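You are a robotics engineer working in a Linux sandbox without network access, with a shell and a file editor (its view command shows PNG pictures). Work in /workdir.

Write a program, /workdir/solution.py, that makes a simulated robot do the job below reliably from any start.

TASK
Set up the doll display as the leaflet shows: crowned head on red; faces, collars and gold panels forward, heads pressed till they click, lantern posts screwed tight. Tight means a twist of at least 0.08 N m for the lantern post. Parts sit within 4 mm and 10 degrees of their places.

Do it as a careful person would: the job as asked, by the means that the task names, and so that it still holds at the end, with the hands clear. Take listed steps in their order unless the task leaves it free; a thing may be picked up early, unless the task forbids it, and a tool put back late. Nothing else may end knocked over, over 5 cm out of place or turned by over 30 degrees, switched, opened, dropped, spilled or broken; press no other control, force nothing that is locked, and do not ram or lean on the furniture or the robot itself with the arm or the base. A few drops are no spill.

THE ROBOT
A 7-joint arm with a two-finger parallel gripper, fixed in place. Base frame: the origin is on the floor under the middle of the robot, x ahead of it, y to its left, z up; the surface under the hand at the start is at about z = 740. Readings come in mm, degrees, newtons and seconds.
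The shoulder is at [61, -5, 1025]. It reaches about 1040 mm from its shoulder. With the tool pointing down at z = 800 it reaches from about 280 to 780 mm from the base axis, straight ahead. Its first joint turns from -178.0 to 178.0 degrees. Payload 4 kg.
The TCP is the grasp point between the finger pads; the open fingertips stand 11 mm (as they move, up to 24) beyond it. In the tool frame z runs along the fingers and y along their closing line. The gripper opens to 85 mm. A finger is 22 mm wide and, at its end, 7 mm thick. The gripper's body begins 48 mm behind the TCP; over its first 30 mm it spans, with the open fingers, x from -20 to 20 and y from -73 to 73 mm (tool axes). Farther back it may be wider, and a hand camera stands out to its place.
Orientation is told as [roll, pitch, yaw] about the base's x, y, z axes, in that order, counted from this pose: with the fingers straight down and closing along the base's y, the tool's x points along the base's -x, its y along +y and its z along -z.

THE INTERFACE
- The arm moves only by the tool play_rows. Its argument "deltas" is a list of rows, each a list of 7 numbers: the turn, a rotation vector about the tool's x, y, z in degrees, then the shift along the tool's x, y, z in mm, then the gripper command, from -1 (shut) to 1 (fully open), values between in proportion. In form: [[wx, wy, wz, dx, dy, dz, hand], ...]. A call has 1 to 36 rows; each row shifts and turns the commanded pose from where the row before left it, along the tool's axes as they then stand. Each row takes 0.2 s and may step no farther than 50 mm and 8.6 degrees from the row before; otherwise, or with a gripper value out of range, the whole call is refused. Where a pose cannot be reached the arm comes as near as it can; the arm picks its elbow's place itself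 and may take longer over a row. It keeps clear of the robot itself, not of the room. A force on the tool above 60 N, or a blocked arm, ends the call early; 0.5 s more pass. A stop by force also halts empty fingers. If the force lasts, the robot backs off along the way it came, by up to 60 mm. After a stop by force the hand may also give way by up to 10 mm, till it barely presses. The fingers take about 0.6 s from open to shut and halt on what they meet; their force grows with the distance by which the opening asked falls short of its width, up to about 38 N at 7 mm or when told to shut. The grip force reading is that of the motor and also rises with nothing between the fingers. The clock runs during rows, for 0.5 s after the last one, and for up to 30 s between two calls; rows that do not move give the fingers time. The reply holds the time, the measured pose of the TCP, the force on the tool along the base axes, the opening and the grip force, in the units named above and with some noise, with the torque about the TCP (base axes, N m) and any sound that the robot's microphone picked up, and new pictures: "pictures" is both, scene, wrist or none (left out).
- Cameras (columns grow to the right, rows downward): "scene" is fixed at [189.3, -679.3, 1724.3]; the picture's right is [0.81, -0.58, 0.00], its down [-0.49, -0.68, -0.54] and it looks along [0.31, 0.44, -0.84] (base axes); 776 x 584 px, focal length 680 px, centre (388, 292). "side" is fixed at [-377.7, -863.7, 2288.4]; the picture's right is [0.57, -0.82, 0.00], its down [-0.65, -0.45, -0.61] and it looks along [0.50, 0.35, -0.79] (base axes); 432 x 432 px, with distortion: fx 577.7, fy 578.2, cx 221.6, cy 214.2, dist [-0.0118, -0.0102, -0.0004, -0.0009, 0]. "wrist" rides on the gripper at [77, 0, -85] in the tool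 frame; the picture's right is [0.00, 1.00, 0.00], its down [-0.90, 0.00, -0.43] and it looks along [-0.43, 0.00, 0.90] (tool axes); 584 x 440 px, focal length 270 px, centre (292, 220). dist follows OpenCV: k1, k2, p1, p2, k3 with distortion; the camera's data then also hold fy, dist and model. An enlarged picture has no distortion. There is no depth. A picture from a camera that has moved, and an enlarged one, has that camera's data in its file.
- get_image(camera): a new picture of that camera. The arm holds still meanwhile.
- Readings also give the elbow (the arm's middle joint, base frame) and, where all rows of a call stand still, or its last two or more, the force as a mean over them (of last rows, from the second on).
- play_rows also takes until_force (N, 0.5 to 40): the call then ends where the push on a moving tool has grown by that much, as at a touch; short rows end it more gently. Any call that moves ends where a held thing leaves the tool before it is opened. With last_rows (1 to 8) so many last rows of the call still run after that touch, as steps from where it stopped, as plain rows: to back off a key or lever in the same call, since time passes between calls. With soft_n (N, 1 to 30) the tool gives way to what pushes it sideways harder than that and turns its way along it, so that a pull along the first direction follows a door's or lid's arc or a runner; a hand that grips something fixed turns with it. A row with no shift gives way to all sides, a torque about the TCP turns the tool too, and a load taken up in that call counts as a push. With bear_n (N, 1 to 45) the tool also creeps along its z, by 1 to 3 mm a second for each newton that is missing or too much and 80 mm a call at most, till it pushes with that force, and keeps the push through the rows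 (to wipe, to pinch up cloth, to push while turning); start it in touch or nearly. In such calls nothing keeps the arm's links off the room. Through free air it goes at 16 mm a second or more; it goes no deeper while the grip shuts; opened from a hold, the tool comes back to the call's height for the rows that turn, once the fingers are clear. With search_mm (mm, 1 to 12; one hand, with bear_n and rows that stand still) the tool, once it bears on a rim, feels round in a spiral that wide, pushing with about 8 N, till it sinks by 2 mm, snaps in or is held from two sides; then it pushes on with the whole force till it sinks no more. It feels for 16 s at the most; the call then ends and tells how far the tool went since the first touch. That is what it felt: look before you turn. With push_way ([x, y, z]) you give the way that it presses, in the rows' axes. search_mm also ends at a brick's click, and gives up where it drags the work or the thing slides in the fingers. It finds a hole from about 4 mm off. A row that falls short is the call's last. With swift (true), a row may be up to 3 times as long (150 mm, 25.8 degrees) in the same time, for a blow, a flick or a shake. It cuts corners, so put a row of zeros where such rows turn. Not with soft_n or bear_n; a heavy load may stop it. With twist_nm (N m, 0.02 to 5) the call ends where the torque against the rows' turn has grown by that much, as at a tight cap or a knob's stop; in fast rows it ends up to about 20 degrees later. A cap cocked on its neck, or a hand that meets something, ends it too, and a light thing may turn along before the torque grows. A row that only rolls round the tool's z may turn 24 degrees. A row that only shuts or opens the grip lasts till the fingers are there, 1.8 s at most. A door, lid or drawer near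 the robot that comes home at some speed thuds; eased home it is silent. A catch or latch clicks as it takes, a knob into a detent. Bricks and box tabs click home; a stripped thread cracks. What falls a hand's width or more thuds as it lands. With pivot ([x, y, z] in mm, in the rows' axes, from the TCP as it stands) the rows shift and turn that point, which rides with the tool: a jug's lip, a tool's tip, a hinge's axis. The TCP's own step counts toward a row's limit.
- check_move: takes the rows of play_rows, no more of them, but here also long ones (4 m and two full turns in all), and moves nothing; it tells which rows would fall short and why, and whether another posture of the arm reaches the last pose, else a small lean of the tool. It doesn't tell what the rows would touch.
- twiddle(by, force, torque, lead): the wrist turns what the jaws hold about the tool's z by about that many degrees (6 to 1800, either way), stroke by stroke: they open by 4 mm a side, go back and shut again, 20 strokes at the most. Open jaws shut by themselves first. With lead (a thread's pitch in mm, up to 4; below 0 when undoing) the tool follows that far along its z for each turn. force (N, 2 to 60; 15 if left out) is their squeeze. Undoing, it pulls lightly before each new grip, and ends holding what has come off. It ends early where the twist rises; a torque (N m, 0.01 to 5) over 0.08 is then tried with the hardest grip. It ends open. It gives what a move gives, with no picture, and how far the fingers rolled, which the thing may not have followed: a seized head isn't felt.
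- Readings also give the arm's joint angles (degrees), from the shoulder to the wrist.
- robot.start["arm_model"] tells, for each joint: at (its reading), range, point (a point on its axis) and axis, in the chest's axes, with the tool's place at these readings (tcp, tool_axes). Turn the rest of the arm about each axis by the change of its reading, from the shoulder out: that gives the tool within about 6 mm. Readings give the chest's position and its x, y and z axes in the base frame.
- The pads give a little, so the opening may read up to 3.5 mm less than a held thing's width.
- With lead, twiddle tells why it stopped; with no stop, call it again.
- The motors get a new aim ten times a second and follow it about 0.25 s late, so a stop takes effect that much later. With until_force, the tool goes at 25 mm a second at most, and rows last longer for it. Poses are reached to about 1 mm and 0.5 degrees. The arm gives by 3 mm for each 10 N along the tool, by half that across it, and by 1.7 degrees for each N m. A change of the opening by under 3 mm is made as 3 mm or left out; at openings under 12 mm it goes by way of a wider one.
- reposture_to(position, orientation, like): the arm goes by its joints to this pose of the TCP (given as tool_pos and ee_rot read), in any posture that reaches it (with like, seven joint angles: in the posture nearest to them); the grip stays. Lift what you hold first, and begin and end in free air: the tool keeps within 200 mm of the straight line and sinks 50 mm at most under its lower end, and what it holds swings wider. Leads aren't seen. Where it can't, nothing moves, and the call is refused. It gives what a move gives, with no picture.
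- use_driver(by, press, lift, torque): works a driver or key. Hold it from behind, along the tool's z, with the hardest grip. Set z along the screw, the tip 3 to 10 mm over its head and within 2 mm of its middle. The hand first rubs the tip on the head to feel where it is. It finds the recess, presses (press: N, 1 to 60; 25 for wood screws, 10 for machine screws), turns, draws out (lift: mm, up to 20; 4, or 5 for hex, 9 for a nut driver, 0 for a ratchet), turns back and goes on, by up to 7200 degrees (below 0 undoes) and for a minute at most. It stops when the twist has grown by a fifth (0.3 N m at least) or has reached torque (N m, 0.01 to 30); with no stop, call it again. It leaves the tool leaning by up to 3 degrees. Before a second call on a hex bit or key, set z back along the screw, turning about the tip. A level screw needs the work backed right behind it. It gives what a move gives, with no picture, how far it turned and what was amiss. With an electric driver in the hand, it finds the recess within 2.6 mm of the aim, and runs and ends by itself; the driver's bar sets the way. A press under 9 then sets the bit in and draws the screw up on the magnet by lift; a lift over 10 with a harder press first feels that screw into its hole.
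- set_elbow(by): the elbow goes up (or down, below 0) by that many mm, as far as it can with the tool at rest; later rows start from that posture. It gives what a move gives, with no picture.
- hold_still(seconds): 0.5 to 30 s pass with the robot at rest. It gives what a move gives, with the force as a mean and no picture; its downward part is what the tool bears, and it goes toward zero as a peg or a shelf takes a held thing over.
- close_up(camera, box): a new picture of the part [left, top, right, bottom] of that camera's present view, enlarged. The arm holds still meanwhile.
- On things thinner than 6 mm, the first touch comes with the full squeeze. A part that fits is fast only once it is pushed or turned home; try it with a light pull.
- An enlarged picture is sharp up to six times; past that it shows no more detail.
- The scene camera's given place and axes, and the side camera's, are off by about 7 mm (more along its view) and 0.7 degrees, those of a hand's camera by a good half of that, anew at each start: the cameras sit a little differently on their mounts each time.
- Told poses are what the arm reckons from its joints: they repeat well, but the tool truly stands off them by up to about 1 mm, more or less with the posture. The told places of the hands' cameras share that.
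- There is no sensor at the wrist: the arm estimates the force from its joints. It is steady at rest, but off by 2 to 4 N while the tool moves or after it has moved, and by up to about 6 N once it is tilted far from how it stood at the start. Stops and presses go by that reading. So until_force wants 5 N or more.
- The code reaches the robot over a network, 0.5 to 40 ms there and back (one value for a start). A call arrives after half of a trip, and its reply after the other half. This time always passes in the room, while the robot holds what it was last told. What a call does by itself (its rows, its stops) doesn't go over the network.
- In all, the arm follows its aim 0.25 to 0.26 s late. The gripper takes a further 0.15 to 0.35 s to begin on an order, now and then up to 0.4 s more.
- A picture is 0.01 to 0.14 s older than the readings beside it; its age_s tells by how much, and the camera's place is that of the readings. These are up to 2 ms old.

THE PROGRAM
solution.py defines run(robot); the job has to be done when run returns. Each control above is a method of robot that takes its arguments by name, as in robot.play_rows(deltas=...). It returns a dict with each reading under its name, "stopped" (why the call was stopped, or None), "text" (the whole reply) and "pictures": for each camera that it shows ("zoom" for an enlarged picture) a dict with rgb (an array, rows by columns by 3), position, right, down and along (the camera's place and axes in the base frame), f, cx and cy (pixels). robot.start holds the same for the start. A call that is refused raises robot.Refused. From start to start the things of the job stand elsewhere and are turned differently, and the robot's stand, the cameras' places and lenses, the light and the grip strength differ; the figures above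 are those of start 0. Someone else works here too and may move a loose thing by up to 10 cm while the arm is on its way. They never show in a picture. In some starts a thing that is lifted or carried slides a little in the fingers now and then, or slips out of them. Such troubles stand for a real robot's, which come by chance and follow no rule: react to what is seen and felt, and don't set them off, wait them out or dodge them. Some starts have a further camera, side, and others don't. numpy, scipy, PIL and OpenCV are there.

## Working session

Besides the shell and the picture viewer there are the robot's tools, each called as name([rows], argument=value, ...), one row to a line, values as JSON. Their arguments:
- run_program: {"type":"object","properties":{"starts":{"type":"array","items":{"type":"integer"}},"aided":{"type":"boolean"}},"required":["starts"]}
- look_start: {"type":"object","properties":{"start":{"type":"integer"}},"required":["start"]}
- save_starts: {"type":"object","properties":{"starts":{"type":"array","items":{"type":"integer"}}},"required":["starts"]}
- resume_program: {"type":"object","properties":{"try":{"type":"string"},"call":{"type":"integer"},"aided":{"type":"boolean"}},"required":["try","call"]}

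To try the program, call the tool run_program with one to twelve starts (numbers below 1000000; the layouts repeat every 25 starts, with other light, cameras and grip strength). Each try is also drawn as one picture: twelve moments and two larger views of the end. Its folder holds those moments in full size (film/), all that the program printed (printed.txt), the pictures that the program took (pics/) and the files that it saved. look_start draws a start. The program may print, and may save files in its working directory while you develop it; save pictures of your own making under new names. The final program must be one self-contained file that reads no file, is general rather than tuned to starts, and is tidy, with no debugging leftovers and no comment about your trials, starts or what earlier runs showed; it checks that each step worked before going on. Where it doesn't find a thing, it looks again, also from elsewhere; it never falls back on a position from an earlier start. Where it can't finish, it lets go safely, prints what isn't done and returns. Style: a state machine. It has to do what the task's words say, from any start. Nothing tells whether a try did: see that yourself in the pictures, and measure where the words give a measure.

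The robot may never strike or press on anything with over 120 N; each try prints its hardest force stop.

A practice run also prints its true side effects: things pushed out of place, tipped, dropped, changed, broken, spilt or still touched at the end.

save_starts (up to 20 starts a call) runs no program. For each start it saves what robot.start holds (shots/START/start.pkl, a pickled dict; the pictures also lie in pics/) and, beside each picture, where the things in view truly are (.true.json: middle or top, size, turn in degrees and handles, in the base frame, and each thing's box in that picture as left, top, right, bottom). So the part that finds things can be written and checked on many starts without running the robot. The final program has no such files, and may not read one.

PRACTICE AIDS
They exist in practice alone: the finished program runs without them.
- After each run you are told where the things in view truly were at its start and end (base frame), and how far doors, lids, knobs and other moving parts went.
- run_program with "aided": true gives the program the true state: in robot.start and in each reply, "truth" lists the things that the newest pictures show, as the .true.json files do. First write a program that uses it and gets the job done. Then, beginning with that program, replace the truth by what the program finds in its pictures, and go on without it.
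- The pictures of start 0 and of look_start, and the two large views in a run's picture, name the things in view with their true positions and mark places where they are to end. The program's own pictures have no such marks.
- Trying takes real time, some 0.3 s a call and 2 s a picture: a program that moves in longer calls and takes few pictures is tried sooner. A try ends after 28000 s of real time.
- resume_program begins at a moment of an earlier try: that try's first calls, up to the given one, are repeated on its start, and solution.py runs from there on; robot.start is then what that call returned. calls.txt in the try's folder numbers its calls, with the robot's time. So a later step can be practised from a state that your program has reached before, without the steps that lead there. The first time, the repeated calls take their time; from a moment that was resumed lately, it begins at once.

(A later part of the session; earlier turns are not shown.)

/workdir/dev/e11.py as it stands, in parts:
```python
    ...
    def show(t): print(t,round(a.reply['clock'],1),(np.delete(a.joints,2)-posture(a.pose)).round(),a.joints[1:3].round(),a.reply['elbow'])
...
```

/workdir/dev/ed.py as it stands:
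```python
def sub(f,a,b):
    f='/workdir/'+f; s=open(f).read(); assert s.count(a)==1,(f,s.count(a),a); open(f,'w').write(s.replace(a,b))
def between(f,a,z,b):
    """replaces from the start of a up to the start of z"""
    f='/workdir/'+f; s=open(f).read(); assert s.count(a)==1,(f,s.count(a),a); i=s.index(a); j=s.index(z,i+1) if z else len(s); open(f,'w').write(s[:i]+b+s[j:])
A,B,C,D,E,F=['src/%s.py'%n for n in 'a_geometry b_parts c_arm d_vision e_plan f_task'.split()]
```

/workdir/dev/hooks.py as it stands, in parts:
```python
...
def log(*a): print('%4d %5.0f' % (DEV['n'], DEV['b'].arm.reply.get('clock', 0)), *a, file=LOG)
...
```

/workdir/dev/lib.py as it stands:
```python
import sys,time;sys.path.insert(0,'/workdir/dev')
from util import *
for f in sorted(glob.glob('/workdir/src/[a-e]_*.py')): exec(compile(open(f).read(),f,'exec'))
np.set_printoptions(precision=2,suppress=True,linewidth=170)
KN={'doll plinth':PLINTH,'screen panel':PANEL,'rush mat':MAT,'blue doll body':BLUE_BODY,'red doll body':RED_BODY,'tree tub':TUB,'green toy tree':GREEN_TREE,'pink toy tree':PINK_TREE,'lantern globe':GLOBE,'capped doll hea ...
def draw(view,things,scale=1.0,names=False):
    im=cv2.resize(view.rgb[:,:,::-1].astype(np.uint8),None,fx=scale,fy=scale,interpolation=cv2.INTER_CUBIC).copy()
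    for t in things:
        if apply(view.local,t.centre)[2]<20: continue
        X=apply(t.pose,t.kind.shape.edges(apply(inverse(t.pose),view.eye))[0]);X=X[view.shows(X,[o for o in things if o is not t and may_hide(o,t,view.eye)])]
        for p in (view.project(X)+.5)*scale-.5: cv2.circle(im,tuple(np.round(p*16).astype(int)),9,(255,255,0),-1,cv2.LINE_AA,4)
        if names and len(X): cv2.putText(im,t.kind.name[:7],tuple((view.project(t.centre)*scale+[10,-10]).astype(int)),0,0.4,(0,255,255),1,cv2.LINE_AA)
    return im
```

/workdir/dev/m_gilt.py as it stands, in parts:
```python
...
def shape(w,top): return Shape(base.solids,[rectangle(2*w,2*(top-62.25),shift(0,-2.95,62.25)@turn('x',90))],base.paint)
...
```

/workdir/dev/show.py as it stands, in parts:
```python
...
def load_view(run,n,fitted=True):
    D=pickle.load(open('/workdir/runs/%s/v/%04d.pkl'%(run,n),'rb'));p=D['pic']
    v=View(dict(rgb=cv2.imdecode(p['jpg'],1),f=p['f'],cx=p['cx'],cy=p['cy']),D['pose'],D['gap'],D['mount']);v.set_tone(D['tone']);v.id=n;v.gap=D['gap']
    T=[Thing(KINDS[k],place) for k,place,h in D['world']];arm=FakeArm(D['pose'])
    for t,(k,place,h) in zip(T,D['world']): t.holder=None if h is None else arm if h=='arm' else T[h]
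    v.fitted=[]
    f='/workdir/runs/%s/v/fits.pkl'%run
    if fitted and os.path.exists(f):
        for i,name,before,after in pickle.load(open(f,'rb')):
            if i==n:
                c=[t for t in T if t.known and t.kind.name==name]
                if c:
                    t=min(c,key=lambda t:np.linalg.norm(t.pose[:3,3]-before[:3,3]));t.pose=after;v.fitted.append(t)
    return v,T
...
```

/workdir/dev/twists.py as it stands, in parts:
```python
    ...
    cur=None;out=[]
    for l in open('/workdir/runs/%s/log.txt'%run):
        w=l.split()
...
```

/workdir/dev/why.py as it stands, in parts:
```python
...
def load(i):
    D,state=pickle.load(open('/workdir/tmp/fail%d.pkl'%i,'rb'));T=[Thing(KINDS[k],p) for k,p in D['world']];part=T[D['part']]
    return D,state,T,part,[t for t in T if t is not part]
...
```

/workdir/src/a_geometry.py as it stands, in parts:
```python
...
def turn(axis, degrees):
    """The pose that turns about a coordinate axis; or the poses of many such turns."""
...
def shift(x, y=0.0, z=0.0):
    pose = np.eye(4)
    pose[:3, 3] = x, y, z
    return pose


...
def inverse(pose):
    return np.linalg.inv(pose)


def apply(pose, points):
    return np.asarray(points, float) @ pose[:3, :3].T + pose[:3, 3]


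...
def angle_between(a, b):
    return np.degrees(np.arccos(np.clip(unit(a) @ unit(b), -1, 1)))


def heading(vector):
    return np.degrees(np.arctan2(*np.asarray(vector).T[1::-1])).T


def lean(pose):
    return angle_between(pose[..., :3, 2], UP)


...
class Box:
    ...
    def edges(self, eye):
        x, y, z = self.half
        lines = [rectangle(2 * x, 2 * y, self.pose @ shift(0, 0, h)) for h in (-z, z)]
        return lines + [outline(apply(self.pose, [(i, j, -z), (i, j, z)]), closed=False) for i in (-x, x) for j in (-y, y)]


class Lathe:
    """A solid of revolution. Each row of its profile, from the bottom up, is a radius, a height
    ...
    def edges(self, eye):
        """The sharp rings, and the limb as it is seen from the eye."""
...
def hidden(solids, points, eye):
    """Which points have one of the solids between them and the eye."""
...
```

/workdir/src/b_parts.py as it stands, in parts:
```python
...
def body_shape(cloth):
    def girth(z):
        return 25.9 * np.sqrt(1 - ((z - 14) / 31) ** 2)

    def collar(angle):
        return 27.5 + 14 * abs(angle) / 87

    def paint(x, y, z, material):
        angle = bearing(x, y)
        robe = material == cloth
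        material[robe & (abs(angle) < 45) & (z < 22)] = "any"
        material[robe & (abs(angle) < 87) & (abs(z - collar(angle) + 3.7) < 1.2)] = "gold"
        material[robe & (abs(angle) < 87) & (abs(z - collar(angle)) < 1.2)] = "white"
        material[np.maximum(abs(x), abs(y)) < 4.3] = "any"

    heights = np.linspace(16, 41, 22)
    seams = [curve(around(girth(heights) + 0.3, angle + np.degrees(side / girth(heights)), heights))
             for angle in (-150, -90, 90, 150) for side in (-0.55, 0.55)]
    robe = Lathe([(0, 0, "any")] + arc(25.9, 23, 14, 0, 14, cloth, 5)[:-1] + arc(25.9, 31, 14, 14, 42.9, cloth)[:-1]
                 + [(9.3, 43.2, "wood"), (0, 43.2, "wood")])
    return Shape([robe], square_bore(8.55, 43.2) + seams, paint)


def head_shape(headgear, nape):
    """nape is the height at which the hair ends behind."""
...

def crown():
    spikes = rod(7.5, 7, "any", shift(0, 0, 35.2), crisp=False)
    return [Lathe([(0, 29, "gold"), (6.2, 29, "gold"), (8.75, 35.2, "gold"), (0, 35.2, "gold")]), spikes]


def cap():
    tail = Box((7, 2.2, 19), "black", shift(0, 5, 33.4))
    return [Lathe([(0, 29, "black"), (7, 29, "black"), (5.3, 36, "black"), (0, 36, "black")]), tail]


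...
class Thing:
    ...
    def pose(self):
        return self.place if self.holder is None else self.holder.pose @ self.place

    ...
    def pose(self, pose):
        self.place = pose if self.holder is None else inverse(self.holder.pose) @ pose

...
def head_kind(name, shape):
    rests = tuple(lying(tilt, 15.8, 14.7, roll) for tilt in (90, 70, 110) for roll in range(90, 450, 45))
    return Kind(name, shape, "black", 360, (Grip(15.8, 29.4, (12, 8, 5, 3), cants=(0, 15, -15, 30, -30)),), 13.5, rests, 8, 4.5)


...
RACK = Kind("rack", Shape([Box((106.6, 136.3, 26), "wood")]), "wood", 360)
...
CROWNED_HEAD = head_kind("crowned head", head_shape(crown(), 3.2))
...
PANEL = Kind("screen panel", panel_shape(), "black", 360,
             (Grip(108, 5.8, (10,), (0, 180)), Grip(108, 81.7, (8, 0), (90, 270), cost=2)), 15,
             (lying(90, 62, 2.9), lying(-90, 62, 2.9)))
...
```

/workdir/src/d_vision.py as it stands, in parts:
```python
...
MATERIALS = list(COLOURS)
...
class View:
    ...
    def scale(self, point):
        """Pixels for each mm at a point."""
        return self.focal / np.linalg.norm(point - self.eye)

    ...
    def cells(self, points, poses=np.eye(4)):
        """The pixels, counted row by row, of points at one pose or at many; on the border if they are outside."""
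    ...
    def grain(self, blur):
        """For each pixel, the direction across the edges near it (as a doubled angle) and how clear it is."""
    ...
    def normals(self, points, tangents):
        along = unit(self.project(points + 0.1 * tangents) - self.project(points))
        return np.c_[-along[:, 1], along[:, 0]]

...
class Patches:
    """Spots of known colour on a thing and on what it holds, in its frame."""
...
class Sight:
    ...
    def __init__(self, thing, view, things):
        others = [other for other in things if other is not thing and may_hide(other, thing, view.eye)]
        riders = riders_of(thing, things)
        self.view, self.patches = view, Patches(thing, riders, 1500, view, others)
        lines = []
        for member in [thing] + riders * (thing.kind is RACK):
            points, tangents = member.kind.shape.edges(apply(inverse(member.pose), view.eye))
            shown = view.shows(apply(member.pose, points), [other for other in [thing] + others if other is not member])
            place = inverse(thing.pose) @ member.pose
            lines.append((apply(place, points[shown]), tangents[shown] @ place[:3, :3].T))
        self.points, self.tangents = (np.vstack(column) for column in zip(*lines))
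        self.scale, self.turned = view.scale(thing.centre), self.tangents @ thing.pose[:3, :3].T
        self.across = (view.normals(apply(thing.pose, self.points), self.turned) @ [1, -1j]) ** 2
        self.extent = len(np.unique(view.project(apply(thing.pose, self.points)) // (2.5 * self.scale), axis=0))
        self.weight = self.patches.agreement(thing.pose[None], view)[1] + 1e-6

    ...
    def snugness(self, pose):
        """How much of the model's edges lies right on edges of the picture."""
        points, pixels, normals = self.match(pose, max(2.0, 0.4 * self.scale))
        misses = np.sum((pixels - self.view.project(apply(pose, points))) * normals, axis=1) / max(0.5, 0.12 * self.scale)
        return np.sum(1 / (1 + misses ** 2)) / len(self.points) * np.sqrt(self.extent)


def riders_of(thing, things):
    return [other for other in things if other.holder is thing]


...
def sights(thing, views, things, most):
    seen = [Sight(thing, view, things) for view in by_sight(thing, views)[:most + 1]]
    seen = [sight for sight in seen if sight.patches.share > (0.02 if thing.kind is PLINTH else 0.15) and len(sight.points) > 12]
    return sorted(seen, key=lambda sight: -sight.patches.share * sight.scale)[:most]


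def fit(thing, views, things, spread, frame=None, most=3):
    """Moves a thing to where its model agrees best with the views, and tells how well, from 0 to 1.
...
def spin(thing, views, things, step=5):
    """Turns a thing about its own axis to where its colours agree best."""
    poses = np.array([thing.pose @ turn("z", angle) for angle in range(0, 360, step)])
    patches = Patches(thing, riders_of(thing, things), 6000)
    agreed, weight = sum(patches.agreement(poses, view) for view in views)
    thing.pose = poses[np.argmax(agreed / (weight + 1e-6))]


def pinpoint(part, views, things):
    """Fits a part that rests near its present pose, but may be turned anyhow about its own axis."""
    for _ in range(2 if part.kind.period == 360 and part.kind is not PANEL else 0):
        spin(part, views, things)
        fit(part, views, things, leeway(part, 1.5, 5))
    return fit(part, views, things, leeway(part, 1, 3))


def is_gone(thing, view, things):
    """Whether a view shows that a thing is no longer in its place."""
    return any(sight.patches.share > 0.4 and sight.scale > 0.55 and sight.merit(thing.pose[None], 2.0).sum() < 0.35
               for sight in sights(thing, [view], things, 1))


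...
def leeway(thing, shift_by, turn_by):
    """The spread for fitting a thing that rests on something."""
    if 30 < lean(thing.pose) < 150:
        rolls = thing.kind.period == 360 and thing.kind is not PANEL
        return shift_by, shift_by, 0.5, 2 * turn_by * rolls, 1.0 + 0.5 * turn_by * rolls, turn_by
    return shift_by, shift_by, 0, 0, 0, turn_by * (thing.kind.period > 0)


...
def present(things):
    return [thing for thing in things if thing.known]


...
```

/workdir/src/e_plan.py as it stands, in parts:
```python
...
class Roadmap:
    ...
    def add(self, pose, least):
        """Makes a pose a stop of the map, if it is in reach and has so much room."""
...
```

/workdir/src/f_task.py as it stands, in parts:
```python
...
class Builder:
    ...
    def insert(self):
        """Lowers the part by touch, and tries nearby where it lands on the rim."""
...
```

View /tmp/s.png

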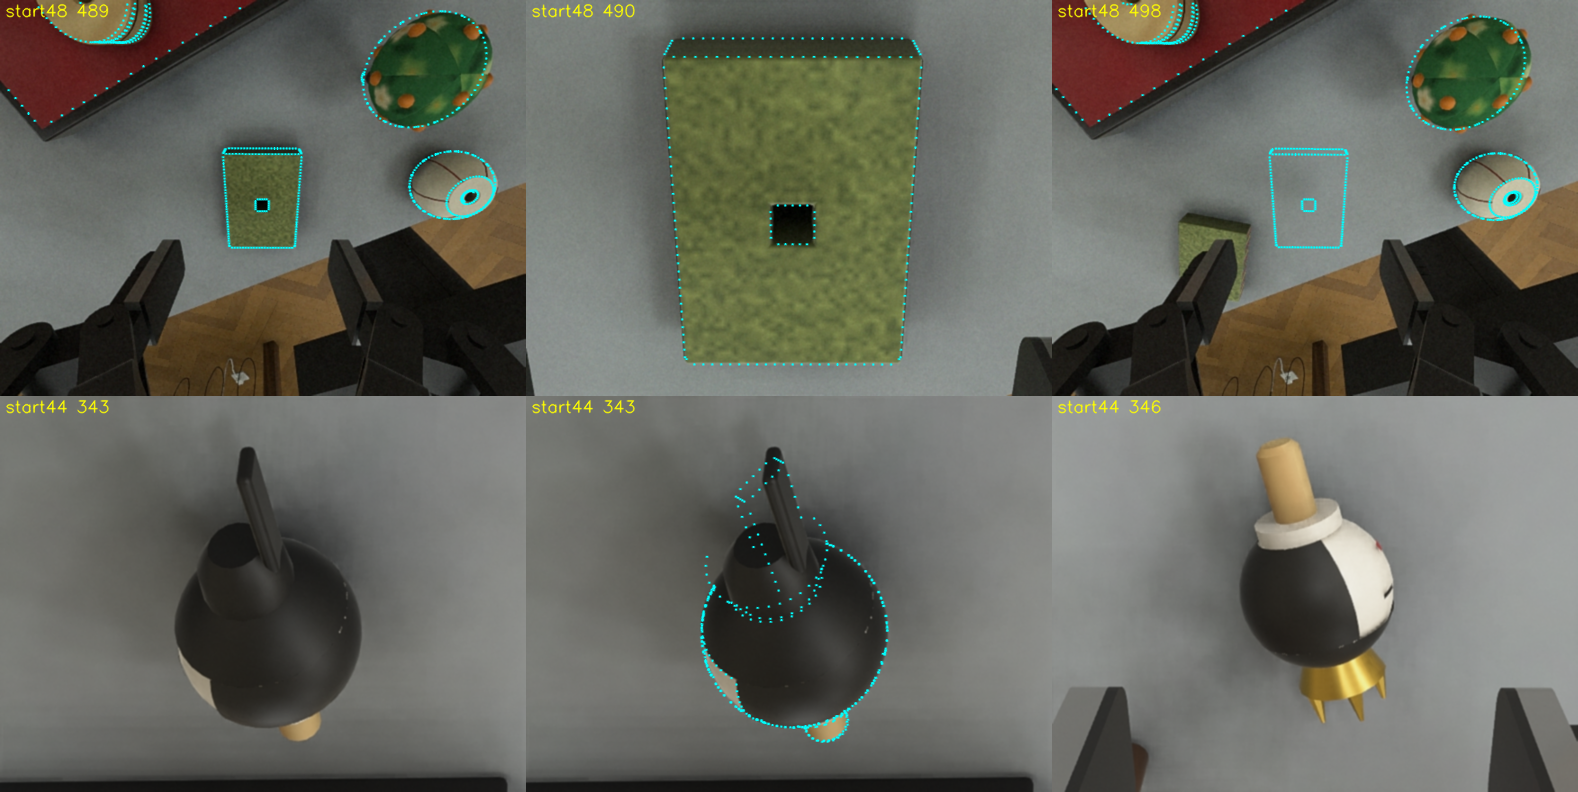

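```bash
cd /workdir && ls runs/025_start44 runs/026_start48 && head -c 600 runs/025_start44/calls.txt; echo; ls runs/025_start44/film | head; grep -h 'pinpoint c\|fit_held c\| fit c' runs/025_start*/log.txt runs/023*/log.txt | cut -c1-120
```

```text
runs/025_start44:
calls.txt
film
film.png
log.txt
pics
printed.txt
solution.py
v

runs/026_start48:
calls.txt
film
film.png
log.txt
printed.txt
solution.py
v
1 0.9 s play_rows
2 8.0 s reposture_to
3 10.2 s play_rows
4 10.2 s get_image
5 12.6 s play_rows
6 12.6 s get_image
7 14.9 s play_rows
8 14.9 s get_image
9 17.0 s play_rows
10 17.0 s get_image
11 19.2 s play_rows
12 19.2 s get_image
13 21.4 s play_rows
14 22.5 s set_elbow
15 22.5 s get_image
16 24.3 s play_rows
17 24.3 s get_image
18 26.2 s play_rows
19 26.2 s get_image
20 27.9 s play_rows
21 27.9 s get_image
22 29.9 s play_rows
23 29.9 s get_image
24 31.8 s play_rows
25 31.8 s get_image
26 33.5 s play_rows
27 33.5 s get_image
28 60.3 s play_rows
29 60.3 s get_image
30 65.7 s play_rows
31 67.5 
00_0s.png
01_28s.png
02_87s.png
03_114s.png
04_159s.png
05_208s.png
06_296s.png
07_371s.png
08_518s.png
09_644s.png
 317   557   pinpoint capped head q=0.74 view [317] moved [-0.1 -0.2 -0.4  0.7 -2.   0.2]
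 317   557   pinpoint crowned head q=0.61 view [317] moved [-0.  -0.2 -0.2  0.  -1.7  0.2]
 320   559   pinpoint capped head q=0.73 view [320] moved [-0.1 -0.  -0.4  0.2 -1.8  0.1]
 320   559   pinpoint crowned head q=0.57 view [320] moved [-0.1  0.  -0.2 -0.4 -1.6  0.1]
 328   571   fit_held capped head q=0.62 view [328] moved [ 0.6  0.2 -0.3 -0.8 -0.3 -0.5]
 337   582   fit capped head q=0.69 view [337] moved [ 0.7 -0.3 -0.3  0.2 -0.3 -0.2]
 341   591   pinpoint crowned head q=0.8 view [341] moved [ 0.5  0.8  0.4  0.2 -3.3  1.2]
 344   593   pinpoint crowned head q=0.82 view [344] moved [ 0.2  0.2  0.3 -0.2 -1.3  0.6]
 353   606   fit_held crowned head q=0.64 view [353] moved [ 0.7  0.1 -0.4 -0.4 -0.2  0.5]
 362   616   fit crowned head q=0.79 view [362] moved [ 0.7 -0.2  2.2  0.2 -0.6 -0.4]
 504   789   fit capped head q=0.61 view [504] moved [-1.4 -0.6  0.8 -0.6 -1.1  0.5]
 505   789   fit crowned head q=0.66 view [505] moved [-1.6  0.4  1.4 -0.6 -0.6  0.5]
 336   597   pinpoint capped head q=0.73 view [336] moved [-0.2 -0.1 -0.3  1.8 -7.9 -0.5]
 336   597   pinpoint crowned head q=0.66 view [336] moved [-0.2 -0.2 -0.4  1.3 -7.8 -0.1]
 339   602   pinpoint capped head q=0.71 view [339] moved [ 0.  -0.1 -0.1  0.6 -0.8  0.4]
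 339   602   pinpoint crowned head q=0.65 view [339] moved [-0.  -0.2 -0.2  0.2 -0.8  0.7]
 347   613   fit_held capped head q=0.67 view [347] moved [ 0.3 -0.3 -0.6 -0.1 -1.1  1.4]
 355   622   pinpoint capped head q=0.76 view [355] moved [ 0.1  0.7  0.8 -0.4 -1.   0.3]
 355   622   pinpoint crowned head q=0.71 view [355] moved [ 0.   0.2  0.4  0.4 -1.5 -0.2]
 363   641   fit_held capped head q=0.68 view [363] moved [ 0.9  0.5  0.1 -0.6 -0.2 -0.6]
 380   659   fit capped head q=0.71 view [380] moved [-1.1 -0.4  0.8 -0.1  0.6 -0.2]
 384   667   pinpoint crowned head q=0.69 view [384] moved [ 0.2 -0.1 -0.3 -0.9 -1.9 -0. ]
 387   670   pinpoint crowned head q=0.7 view [387] moved [ 0.1 -0.  -0.1 -0.7 -1.6  0. ]
 399   688   pinpoint crowned head q=0.84 view [399] moved [ 0.2  0.6  0.5 -0.7 -0.7  1. ]
 407   702   fit_held crowned head q=0.67 view [407] moved [ 0.5  0.2 -0.4 -0.1 -0.8  0.3]
 416   712   fit crowned head q=0.69 view [416] moved [ 0.7 -0.6  1.1 -0.2 -0.3 -0.5]
 364   625   pinpoint capped head q=0.77 view [364] moved [ 0.1 -0.   0.1  0.4 -1.6 -0.2]
 364   625   pinpoint crowned head q=0.68 view [364] moved [ 0.1  0.1  0.4 -0.2 -1.2  0.1]
 371   636   fit_held capped head q=0.73 view [371] moved [ 0.4  0.1 -0.1 -0.3 -0.3 -0.4]
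 380   647   fit capped head q=0.8 view [380] moved [-0.7  0.3  0.7 -0.1  0.2  1.3]
 383   655   pinpoint crowned head q=0.82 view [383] moved [ 0.2  0.1  0.2  0.2 -0.4  0.1]
 393   675   fit_held crowned head q=0.7 view [393] moved [ 0.5 -0.  -0.4  0.8 -0.7  1. ]
 409   692   fit crowned head q=0.8 view [409] moved [-2.1 -0.5  0.  -0.7  0.1 -0.6]
 869  1250   fit capped head q=0.71 view [869] moved [-0.6  0.   0.6 -0.2  0.1  1.7]
 870  1250   fit crowned head q=0.72 view [870] moved [-0.7  0.1  1.2 -0.8 -0.1 -0.4]
 347   583   pinpoint capped head q=0.7 view [347] moved [ 0.   0.  -0.3  2.1  0.2  0.3]
 347   583   pinpoint crowned head q=0.62 view [347] moved [-0.   0.  -0.   2.  -0.3  0.1]
 352   594   pinpoint capped head q=0.81 view [352] moved [-0.7  0.7  0.7  1.1 -1.2  0.6]
 352   594   pinpoint crowned head q=0.78 view [352] moved [-0.1  0.8 -0.1  2.6  0.5  1.6]
 361   607   fit_held capped head q=0.68 view [361] moved [ 0.7 -0.1 -0.5  0.3 -1.5 -0.5]
 376   625   fit capped head q=0.71 view [376] moved [-0.8  0.2  1.1 -0.7  0.3 -0.6]
 380   636   pinpoint crowned head q=0.86 view [380] moved [-0.3  0.   0.4  1.5 -1.1  0. ]
 383   638   pinpoint crowned head q=0.86 view [383] moved [-0.2  0.3  0.3  0.9 -0.8  0.2]
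 392   652   fit_held crowned head q=0.78 view [392] moved [ 0.1 -0.1 -0.5 -0.5  0.   0.1]
 400   664   pinpoint crowned head q=0.82 view [400] moved [ 0.  -0.3  0.  -0.   0.   0.6]
 409   676   fit_held crowned head q=0.72 view [409] moved [ 0.3 -0.1 -0.8 -0.5 -0.6  0.2]
 418   686   fit crowned head q=0.87 view [418] moved [ 1.1 -0.6  1.2 -0.3  0.2  0.5]
 647   968   fit capped head q=0.73 view [647] moved [-0.6  1.6  1.1 -0.1  0.5 -0.3]
 648   968   fit crowned head q=0.73 view [648] moved [ 0.5  1.3  1.6 -0.1 -0.3 -0.6]
 343   592   pinpoint capped head q=0.72 view [343] moved [-0.8 -1.   0.   0.  38.   1.2]
 343   592   pinpoint crowned head q=0.74 view [343] moved [-0.7 -0.9 -0.1 -1.3  1.9  0.1]
 346   598   pinpoint capped head q=0.54 view [346] moved [ 0.1 -0.1  0.4 -0.3 -1.3 -0.2]
 346   598   pinpoint crowned head q=0.77 view [346] moved [ 0.1 -0.   0.3  0.1 -1.1  0.1]
 351   609   pinpoint capped head q=0.68 view [351] moved [ 0.1  0.2 -0.1 -0.2  1.7 -0.2]
 351   609   pinpoint crowned head q=0.6 view [351] moved [ 0.1  0.2  0.1  0.4  2.  -0.3]
 359   624   fit_held capped head q=0.65 view [359] moved [ 0.1  0.1  0.1 -0.8  0.2 -0.1]
 369   636   fit capped head q=0.74 view [369] moved [-0.9  0.2  1.  -0.1  0.4 -0.1]
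 372   644   pinpoint crowned head q=0.74 view [372] moved [ 0.1  0.1  0.3 -0.3 -1.2 -0.2]
 380   658   fit_held crowned head q=0.65 view [380] moved [ 0.1  0.2 -0.5  1.6  0.1 -0.1]
 388   668   pinpoint crowned head q=0.78 view [388] moved [-0.1  0.1  0.1  1.1  1.  -0.1]
 397   685   fit_held crowned head q=0.69 view [397] moved [ 0.1  0.   0.1 -0.6 -0.  -0.3]
 412   701   fit crowned head q=0.77 view [412] moved [-1.8  0.1  0.1 -0.   0.1  0.9]
 574   910   fit capped head q=0.71 view [574] moved [-0.4  3.   1.1 -0.9  1.3  0.8]
 575   910   fit crowned head q=0.68 view [575] moved [ 0.   2.2  1.  -0.5 -0.1  2.3]
 563  1034   pinpoint capped head q=0.7 view [563] moved [-0.  -0.3 -0.1  0.2 -0.1  0.1]
 563  1034   pinpoint crowned head q=0.61 view [563] moved [-0.  -0.3 -0.1 -0.6 -0.2 -0. ]
 567  1037   pinpoint capped head q=0.69 view [567] moved [-0.  -0.1 -0.1  0.2 -0.5 -0.2]
 567  1037   pinpoint crowned head q=0.61 view [567] moved [-0.  -0.  -0.1 -0.3 -0.2 -0.1]
 575  1049   fit_held capped head q=0.6 view [575] moved [ 0.4  0.3 -0.  -0.9  0.4 -0.6]
 584  1060   fit capped head q=0.73 view [584] moved [ 0.4 -1.   0.4 -0.  -0.6  0.5]
 588  1069   pinpoint crowned head q=0.78 view [588] moved [-0.1  0.  -0.2  0.   1.6 -0.2]
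 591  1070   pinpoint crowned head q=0.79 view [591] moved [ 0.1  0.1  0.1  0.5  0.6 -0.1]
 599  1083   fit_held crowned head q=0.59 view [599] moved [-0.   0.3 -0.1  0.4 -0.  -0. ]
 616  1102   fit crowned head q=0.67 view [616] moved [-0.7 -2.   0.4 -0.3  0.5 -0.3]
 790  1308   fit capped head q=0.64 view [790] moved [ 0.6 -0.5  0.8  0.9 -0.4  1.1]
 791  1308   fit crowned head q=0.76 view [791] moved [ 0.7  0.   0.9 -0.2 -1.1  0.9]
```

```bash
cd /workdir && python - <<'E'
import sys; sys.path.insert(0,'dev')
from ed import *
sub(D,'''        riders = riders_of(thing, things)
        self.view, self.patches = view, Patches(thing, riders, 1500, view, others)
        lines = []
        for member in [thing] + riders * (thing.kind is RACK):''','''        riders = riders_of(thing, things) if thing.kind is RACK else []
        self.view, self.patches = view, Patches(thing, riders, 1500, view, others)
        lines = []
        for member in [thing] + riders:''')
between(D,'def pinpoint(','def is_gone(','''def pinpoint(part, view, things):
    """Fits a part that rests near its present pose, but may be turned anyhow about its own axis."""
    results = [(0.0, 0.0, part.pose)]
    for attempt in range(3 if part.kind.period == 360 and part.kind is not PANEL else 1):
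        if attempt:
            spin(part, [view], things)
        fit(part, [view], things, leeway(part, 1.5, 5))
        quality = fit(part, [view], things, leeway(part, 1, 3))
        results += [(sight.snugness(part.pose) * quality, quality, part.pose) for sight in sights(part, [view], things, 1)]
    _, quality, part.pose = max(results, key=lambda result: result[0])
    return quality


def is_crowned(head, view, things):
    """Whether a head wears the crown; None if its top does not show."""
    patches, gold = Patches(Thing(CROWNED_HEAD, head.pose), [], 6000, view, things), MATERIALS.index("gold")
    ratings = view.ratings[gold, view.cells(patches.points[patches.materials == gold], head.pose)]
    return ratings.mean() > 20 if len(ratings) > 15 else None


''')
E
cat > dev/t_pin.py <<'E'
from show import *
rng=np.random.default_rng(1)
for run in sys.argv[1:]:
    F=pickle.load(open('/workdir/runs/%s/v/fits.pkl'%run,'rb'));seen=set()
    L=[l.split() for l in open('/workdir/runs/%s/log.txt'%run) if 'pinpoint' in l and ('head' in l or 'body' in l)]
    for w in L:
        n=int(w[0]);name=w[3]+' '+w[4]
        if n in seen: continue
        seen.add(n);before,after=[(f[2],f[3]) for f in F if f[0]==n and f[1]==name][0]
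        v,T=load_view(run,n,False);T=present(T);t=min([o for o in T if o.kind.name==name],key=lambda o:np.linalg.norm(o.pose[:3,3]-before[:3,3]));O=[o for o in T if o is not t];out=[]
        for a in (0,40,-90,180,-25):
            t.pose=before@turn('z',a);q=pinpoint(t,v,O);out.append('%4.0f'%heading((inverse(after)@t.pose)[:3,0]))
            if a==0: P=t.pose
        g=''
        if 'head' in name:
            t.pose=P;p=Patches(Thing(CROWNED_HEAD,P),[],6000,v,O);k=MATERIALS.index('gold');r=v.ratings[k,v.cells(p.points[p.materials==k],P)];g='gold %.0f n %d'%(r.mean(),len(r))
        print(run[4:],n,name,*out,g)
E
(python dev/t_pin.py 025_start0 025_start27 025_start31 > /tmp/a.txt & python dev/t_pin.py 025_start39 025_start44 025_start48 > /tmp/b.txt; wait); cat /tmp/a.txt /tmp/b.txt
```

```text
start0 281 blue body    0   -0    0    0    0 
start0 298 red body    0   -0    0   -0    0 
start0 317 capped head    0   -0   -0    0   -0 gold 9 n 135
start0 320 capped head   -0   -0    0   -0    0 gold 9 n 138
start0 341 crowned head    0    0    0    0    0 gold 90 n 57
start0 344 crowned head    0    0    0    0    0 gold 91 n 57
start27 299 blue body   -0   -0    0  179   -0 
start27 317 red body   -0    0    0    0    0 
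start27 336 capped head    0   -0   -0    0   -0 gold 8 n 171
start27 339 capped head    0    0    0    0    0 gold 8 n 175
start27 355 capped head    0    0    0    0    0 gold 8 n 106
start27 384 crowned head   -0   -0   -0   -0   -0 gold 91 n 143
start27 387 crowned head    0    0    0    0    0 gold 92 n 142
start27 399 crowned head  -17    7   13  -17  -26 gold 94 n 56
start31 328 blue body    0   -0    0    0   -0 
start31 345 red body    0    0    0   -0    0 
start31 364 capped head    0   -0   -0    0    0 gold 9 n 128
start31 383 crowned head    0    0    0    0    0 gold 87 n 186
start39 308 blue body   -1   -1   -1    1   -1 
start39 327 red body   -0    0   -0   -0   -0 
start39 330 red body    0    0    0    0   -0 
start39 347 capped head   -0    0    0    0    0 gold 4 n 138
start39 352 capped head    0   -0    0   -0    0 gold 11 n 57
start39 380 crowned head    0    0    0    0    0 gold 60 n 127
start39 383 crowned head    0    0    0    0    0 gold 59 n 130
start39 400 crowned head    0   39   -0    1   -0 gold 57 n 57
start44 307 blue body    0    0   -0    0   -0 
start44 325 red body    0   -0   -0   -0    1 
start44 343 capped head   37  -18   37   37   37 gold 11 n 115
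start44 346 capped head    0    0    0    0    0 gold 90 n 155
start44 351 capped head   -0    0   -0   -0   -0 gold 5 n 140
start44 372 crowned head    0    0    0    0    0 gold 90 n 154
start44 388 crowned head   -0    0    0    0    0 gold 94 n 145
start48 523 blue body   -0   -0   -0   -0   -0 
start48 543 red body   -0    0   -0    0   -0 
start48 563 capped head   -0   -0   -0   -0   -0 gold 9 n 137
start48 567 capped head   -0   -0    0    0   -0 gold 9 n 140
start48 588 crowned head    0    0    0    0    0 gold 93 n 147
start48 591 crowned head    0    0    0    0    0 gold 93 n 147
```

```bash
cd /workdir && cat dev/dry.py | head -70; python - <<'E'
import sys; sys.path.insert(0,'dev')
from show import *
for run in sorted(glob.glob('runs/02[1235]*')):
    fs=sorted(glob.glob(run+'/v/state*.pkl'))
    if not fs: continue
    S=pickle.load(open(fs[0],'rb'))
    print(run,[(k[:6],round(float(np.degrees(np.arccos(-p[2,1])))),round(lean(p))) for k,p,h in S['world'] if 'head' in k and p is not None])
E
python dev/show.py 025_start27 3 0.9 299 399 399r
```

```text
"""dry.py [seed] layouts... : the state machine on a kinematic robot with perfect sight. seed>0 scatters the loose parts anew"""
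import os;os.environ['OMP_NUM_THREADS']=os.environ['OPENBLAS_NUM_THREADS']='1'
import sys,glob,pickle,time,traceback
for f in sorted(glob.glob('/workdir/src/[a-f]_*.py')): exec(compile(open(f).read(),f,'exec'))
np.set_printoptions(precision=1,suppress=True,linewidth=170)
KINDS={k.name:k for k in list(globals().values()) if isinstance(k,Kind)}
WORLDS=pickle.load(open('/workdir/tmp/worlds.pkl','rb'));RNG=np.random.default_rng(0);VERBOSE=os.environ.get('V')
class Fake:
    class Refused(Exception): pass
    def __init__(s):
        s.T=tool_at((540,0,1110),180,20);s.gap=85;s.clock=0;s.rolled=0;s.least=(99,'');s.start=s.rep()
    def rep(s,**k):
        return {'clock':s.clock,'tool_pos':list(s.T[:3,3]),'ee_rot':list(Rotation.from_matrix((s.T@FLIP)[:3,:3]).as_euler('xyz',degrees=True)),'contact_force':[0,0,0],'torque':[0,0,0.3*(s.gap<25 and s.rolled>2*1500)],'finger_gap':s.gap,'joint angles':list(np.insert(posture(s.T),2,0)),'stopped':None,**k}
    def play_rows(s,deltas,until_force=None,**k):
        b=s.b;s.clock+=.5;others=Obstacles([t for t in b.things if t is not b.job.part])
        for d in deltas:
            assert np.linalg.norm(d[3:6])<=50 and (np.linalg.norm(d[:3])<=8.6 or (np.abs(d[:2]).max()<1e-3 and abs(d[2])<=24)),d
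            T=s.T@motion(np.r_[d[3:6],d[:3]]);q=posture(T);s.clock+=.2
            if q[2]<3 or q[2]>147 or q[4]>119 or abs(q[5])>180: return s.rep(**{'out of reach':1})
            s.T=T;s.gap=(d[6]+1)*42.5
            if s.gap<1: s.gap=POST.grips[0].width if b.state=='screw' else b.transfer.grip.width
            s.rolled=(s.rolled+np.linalg.norm(d[:3]))*(b.state=='screw')
            s.least=min(s.least,(round(float(others.arm_room(T,s.gap)),1),b.state+' '+b.job.kind.name))
            if until_force and b.holding:
                h=(T@b.job.part.place)[2,3]-b.goal.pose[2,3]-b.job.kind.proud*(b.goal.holder is b.plinth and until_force<15)
                if h<0: s.T=raised(T,-h);return s.rep(stopped='force',heard='snap' if until_force>15 else None)
        return s.rep()
    def set_elbow(s,by): return s.rep()
    def reposture_to(s,position,orientation,like=None): s.T=shift(*position);s.T[:3,:3]=Rotation.from_euler('xyz',orientation,degrees=True).as_matrix()@FLIP[:3,:3];return s.rep()
def jiggle(t,s): t.pose=t.pose if t.holder is not None and not isinstance(t.holder,Arm) else nudged(t.pose,RNG.normal(size=6)*s)
def fit(*a,**k): return 0.8
def fit_held(part,*a): jiggle(part,[.4,.4,.4,.5,.5,.3]);return .8
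Camera.wide=Camera.zoom=lambda *a:None
Builder.look_round=lambda s:None
Builder.refresh=lambda s,t,v:t and jiggle(t,[.3,.3,0,0,0,.1])
Builder.identify=lambda s,t,v:jiggle(t,[.5,.5,0,0,0,.3])
Builder.is_seated=lambda *a:True
def wrap_state(name):
    f=getattr(Builder,name)
    def g(self):
        self.state=name
        try: r=f(self)
        except Exception as e:
            self.notes.append('!%s %s: %s'%(name,self.job.kind.name,e))
            if not isinstance(e,Trouble): traceback.print_exc()
            if not hasattr(self,'first'): self.first=1;pickle.dump((dump(self),name),open('/workdir/tmp/fail%d.pkl'%self.layout,'wb'))
            raise
        if name=='plan':
            tr=self.transfer;t=[round(180-lean(p@tr.grasp)) for p in (self.job.part.pose,tr.goal)]
            if VERBOSE: print(self.job.kind.name,self.goal.holder and self.goal.holder.kind.name,t,'cost %.1f'%tr.cost,tr.gaps)
        if name=='release' and self.goal.holder is not self.plinth: self.notes.append('park %s %s'%(self.job.kind.name[-5:],self.goal.holder.kind.name if self.goal.holder else round(lean(self.goal.pose))))
        return r
    setattr(Builder,name,g)
for n in 'choose plan approach grip carry insert press release verify screw recover inspect give_up'.split(): wrap_state(n)
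def dump(b):
    T=b.fixtures+b.parts
    return dict(world=[(t.kind.name,t.pose) for t in T],part=b.job.part and T.index(b.job.part),seat=b.job.seat,aim=b.arm.aim,gap=b.arm.gap,table=b.table,holding=b.holding,transfer=b.transfer and (b.transfer.grasp,b.transfer.goal,b.transfer.gaps))
def build(i,seed=0):
    w,table,_=WORLDS[i];r=Fake();b=r.b=Builder(r);b.table,b.set_up,b.notes,b.layout=table,True,[],i;b.survey=b.choose;w=list(w);rng=np.random.default_rng(seed*100+i)
    for t in b.fixtures+b.parts:
        if t.kind is not PANEL: k=[n for n,_ in w].index(t.kind.name);t.place=w.pop(k)[1]
    for t in b.parts if seed else ():
        if t.kind is not PANEL:
            P=t.place;others=KDTree(Obstacles([o for o in b.things if o is not t]).points[:,:2])
            for _ in range(30):
                t.place=nudged(P,[*rng.uniform(-60,60,2),0,0,0,rng.uniform(-180,180)]);pts=apply(t.place,t.kind.shape.hull)
                if others.query(Obstacles([t]).points[:,:2])[0].min()>15 and inset(table,t.centre)>40 and 270<np.linalg.norm((t.centre-SHOULDER)[:2])<800: break
            else: t.place=P
    return b
if __name__=='__main__':
runs/021_start0 [('capped', 88, 93), ('crowne', 84, 89)]
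runs/021_start14 [('capped', 89, 89), ('crowne', 90, 88)]
runs/021_start3 [('capped', 88, 91), ('crowne', 89, 90)]
runs/022_start0 [('capped', 87, 93), ('crowne', 84, 89)]
runs/022_start3 [('capped', 89, 91), ('crowne', 89, 90)]
runs/023_start0 [('capped', 87, 93), ('crowne', 85, 89)]
runs/023_start39 [('capped', 85, 92), ('crowne', 85, 90)]
runs/023_start40 [('capped', 87, 91), ('crowne', 88, 90)]
runs/023_start44 [('capped', 86, 94), ('crowne', 89, 89)]
runs/023_start48 [('capped', 88, 90), ('crowne', 89, 89)]
runs/025_start0 [('capped', 86, 93), ('crowne', 84, 90)]
runs/025_start27 [('capped', 86, 93), ('crowne', 85, 90)]
runs/025_start31 [('capped', 88, 91), ('crowne', 89, 89)]
runs/025_start39 [('capped', 85, 92), ('crowne', 85, 90)]
runs/025_start44 [('capped', 87, 93), ('crowne', 87, 89)]
runs/025_start48 [('capped', 89, 90), ('crowne', 87, 91)]
```

View /tmp/s.png

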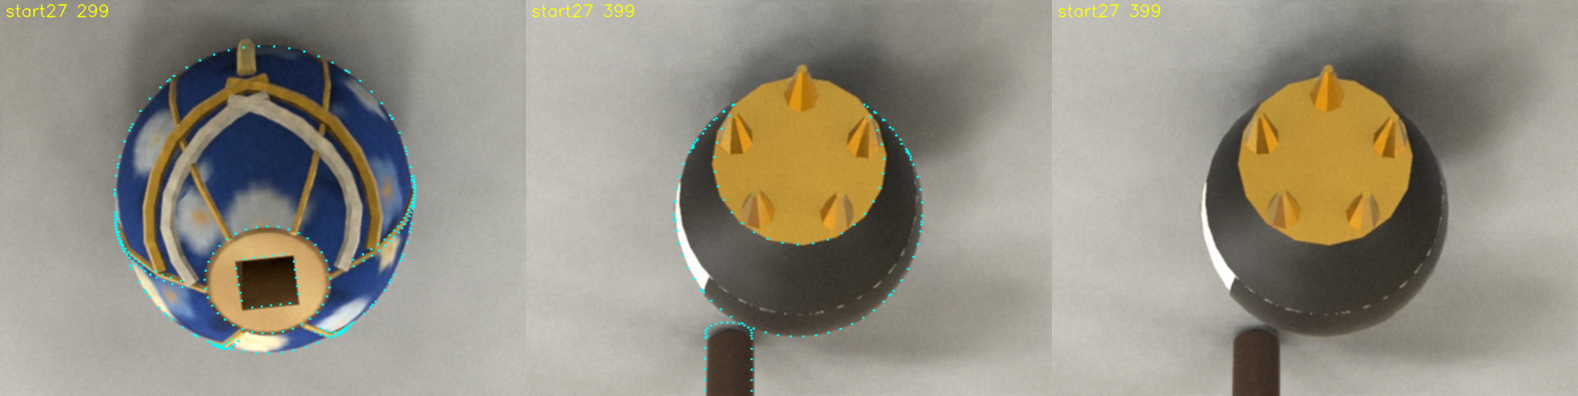

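```bash
cd /workdir && python - <<'E'
import sys; sys.path.insert(0,'dev')
from ed import *
between(B,'def crown():','def cap():','''def crown():
    spike = [(0, 35.2, "gold"), (1.6, 35.2, "gold"), (0.3, 42, "gold"), (0, 42, "gold")]
    band = Lathe([(0, 29, "gold"), (6.2, 29, "gold"), (8.75, 35.2, "gold"), (0, 35.2, "gold")])
    return [band] + [Lathe(spike, turn("z", angle) @ shift(-7)) for angle in range(0, 360, 72)]


''')
sub(B,'for angle in (-150, -90, 90, 150) for side','for angle in (-150, -90, 90, 150) for side')
sub(D,'ratings.mean() > 20','ratings.mean() > 33')
E
python dev/show.py 025_start27 4 0.7 399 407 416 025_start0 341 353 362 025_start48 588 616
```

```text
(no output)
```

View /tmp/s.png

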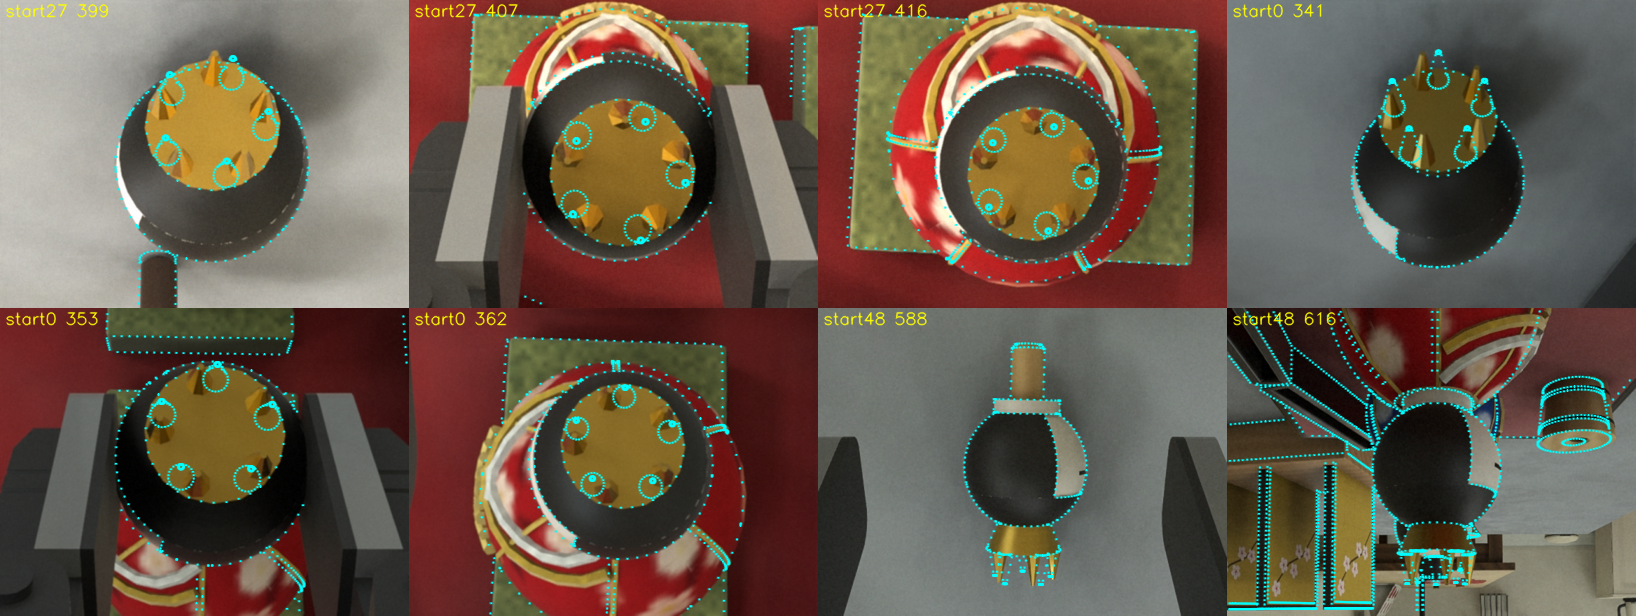

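```bash
cd /workdir
cat > dev/m_spike.py <<'E'
from show import *
cases=[('025_start48',588),('025_start48',591),('025_start31',383),('025_start44',372),('025_start44',388),('025_start27',384),('025_start39',380),('025_start0',341),('025_start39',400)]
band=crown()[0];bare=head_kind('x',head_shape([band],3.2));S=[]
for run,n in cases:
    v,T=load_view(run,n);t=Thing(bare,[f for f in v.fitted if f.kind is CROWNED_HEAD][0].pose)
    for k in range(2): fit(t,[v],[],leeway(t,.7,2))
    def score(ph,r,h,b):
        sp=[Lathe([(0,35.2,'gold'),(b,35.2,'gold'),(b*.6,35.2+h*.45,'gold'),(.25,35.2+h,'gold'),(0,35.2+h,'gold')],turn('z',a+ph)@shift(-r)) for a in range(0,360,72)]
        eye=apply(inverse(t.pose),v.eye);L=[l for s in sp for l in s.edges(eye)[-2:]];P,Tn=(np.vstack(c) for c in zip(*L));ok=~hidden(bare.shape.solids+sp,P,eye)&(P[:,2]>35.6);P,Tn=apply(t.pose,P[ok]),Tn[ok]@t.pose[:3,:3].T
        ac=(v.normals(P,Tn)@[1,-1j])**2
        return np.real(v.grain(.35*v.scale(t.centre))[v.cells(P)]*ac).mean()
    R=[(score(ph,r,h,b),ph,r,h,b) for ph in range(-36,36,3) for r in (6.6,7,7.4) for h in (7,8.5) for b in (1.6,2)]
    print(run,n,'axial %.0f'%angle_between(v.eye-t.centre,t.pose[:3,2]),np.round(max(R),2))
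E
python dev/m_spike.py
```

```text
025_start48 588 axial 93 [ 0.88 15.    7.4   7.    1.6 ]
025_start48 591 axial 93 [ 0.88 15.    7.    7.    1.6 ]
025_start31 383 axial 70 [ 0.92 18.    7.    7.    1.6 ]
025_start44 372 axial 112 [ 0.76 18.    7.    7.    1.6 ]
025_start44 388 axial 92 [ 0.82 18.    7.    7.    1.6 ]
025_start27 384 axial 88 [ 0.83 18.    7.    7.    1.6 ]
025_start39 380 axial 39 [ 0.8 18.   7.   7.   1.6]
025_start0 341 axial 28 [ 0.77 18.    7.    7.    1.6 ]
025_start39 400 axial 26 [ 0.75 15.    6.6   7.    1.6 ]
```

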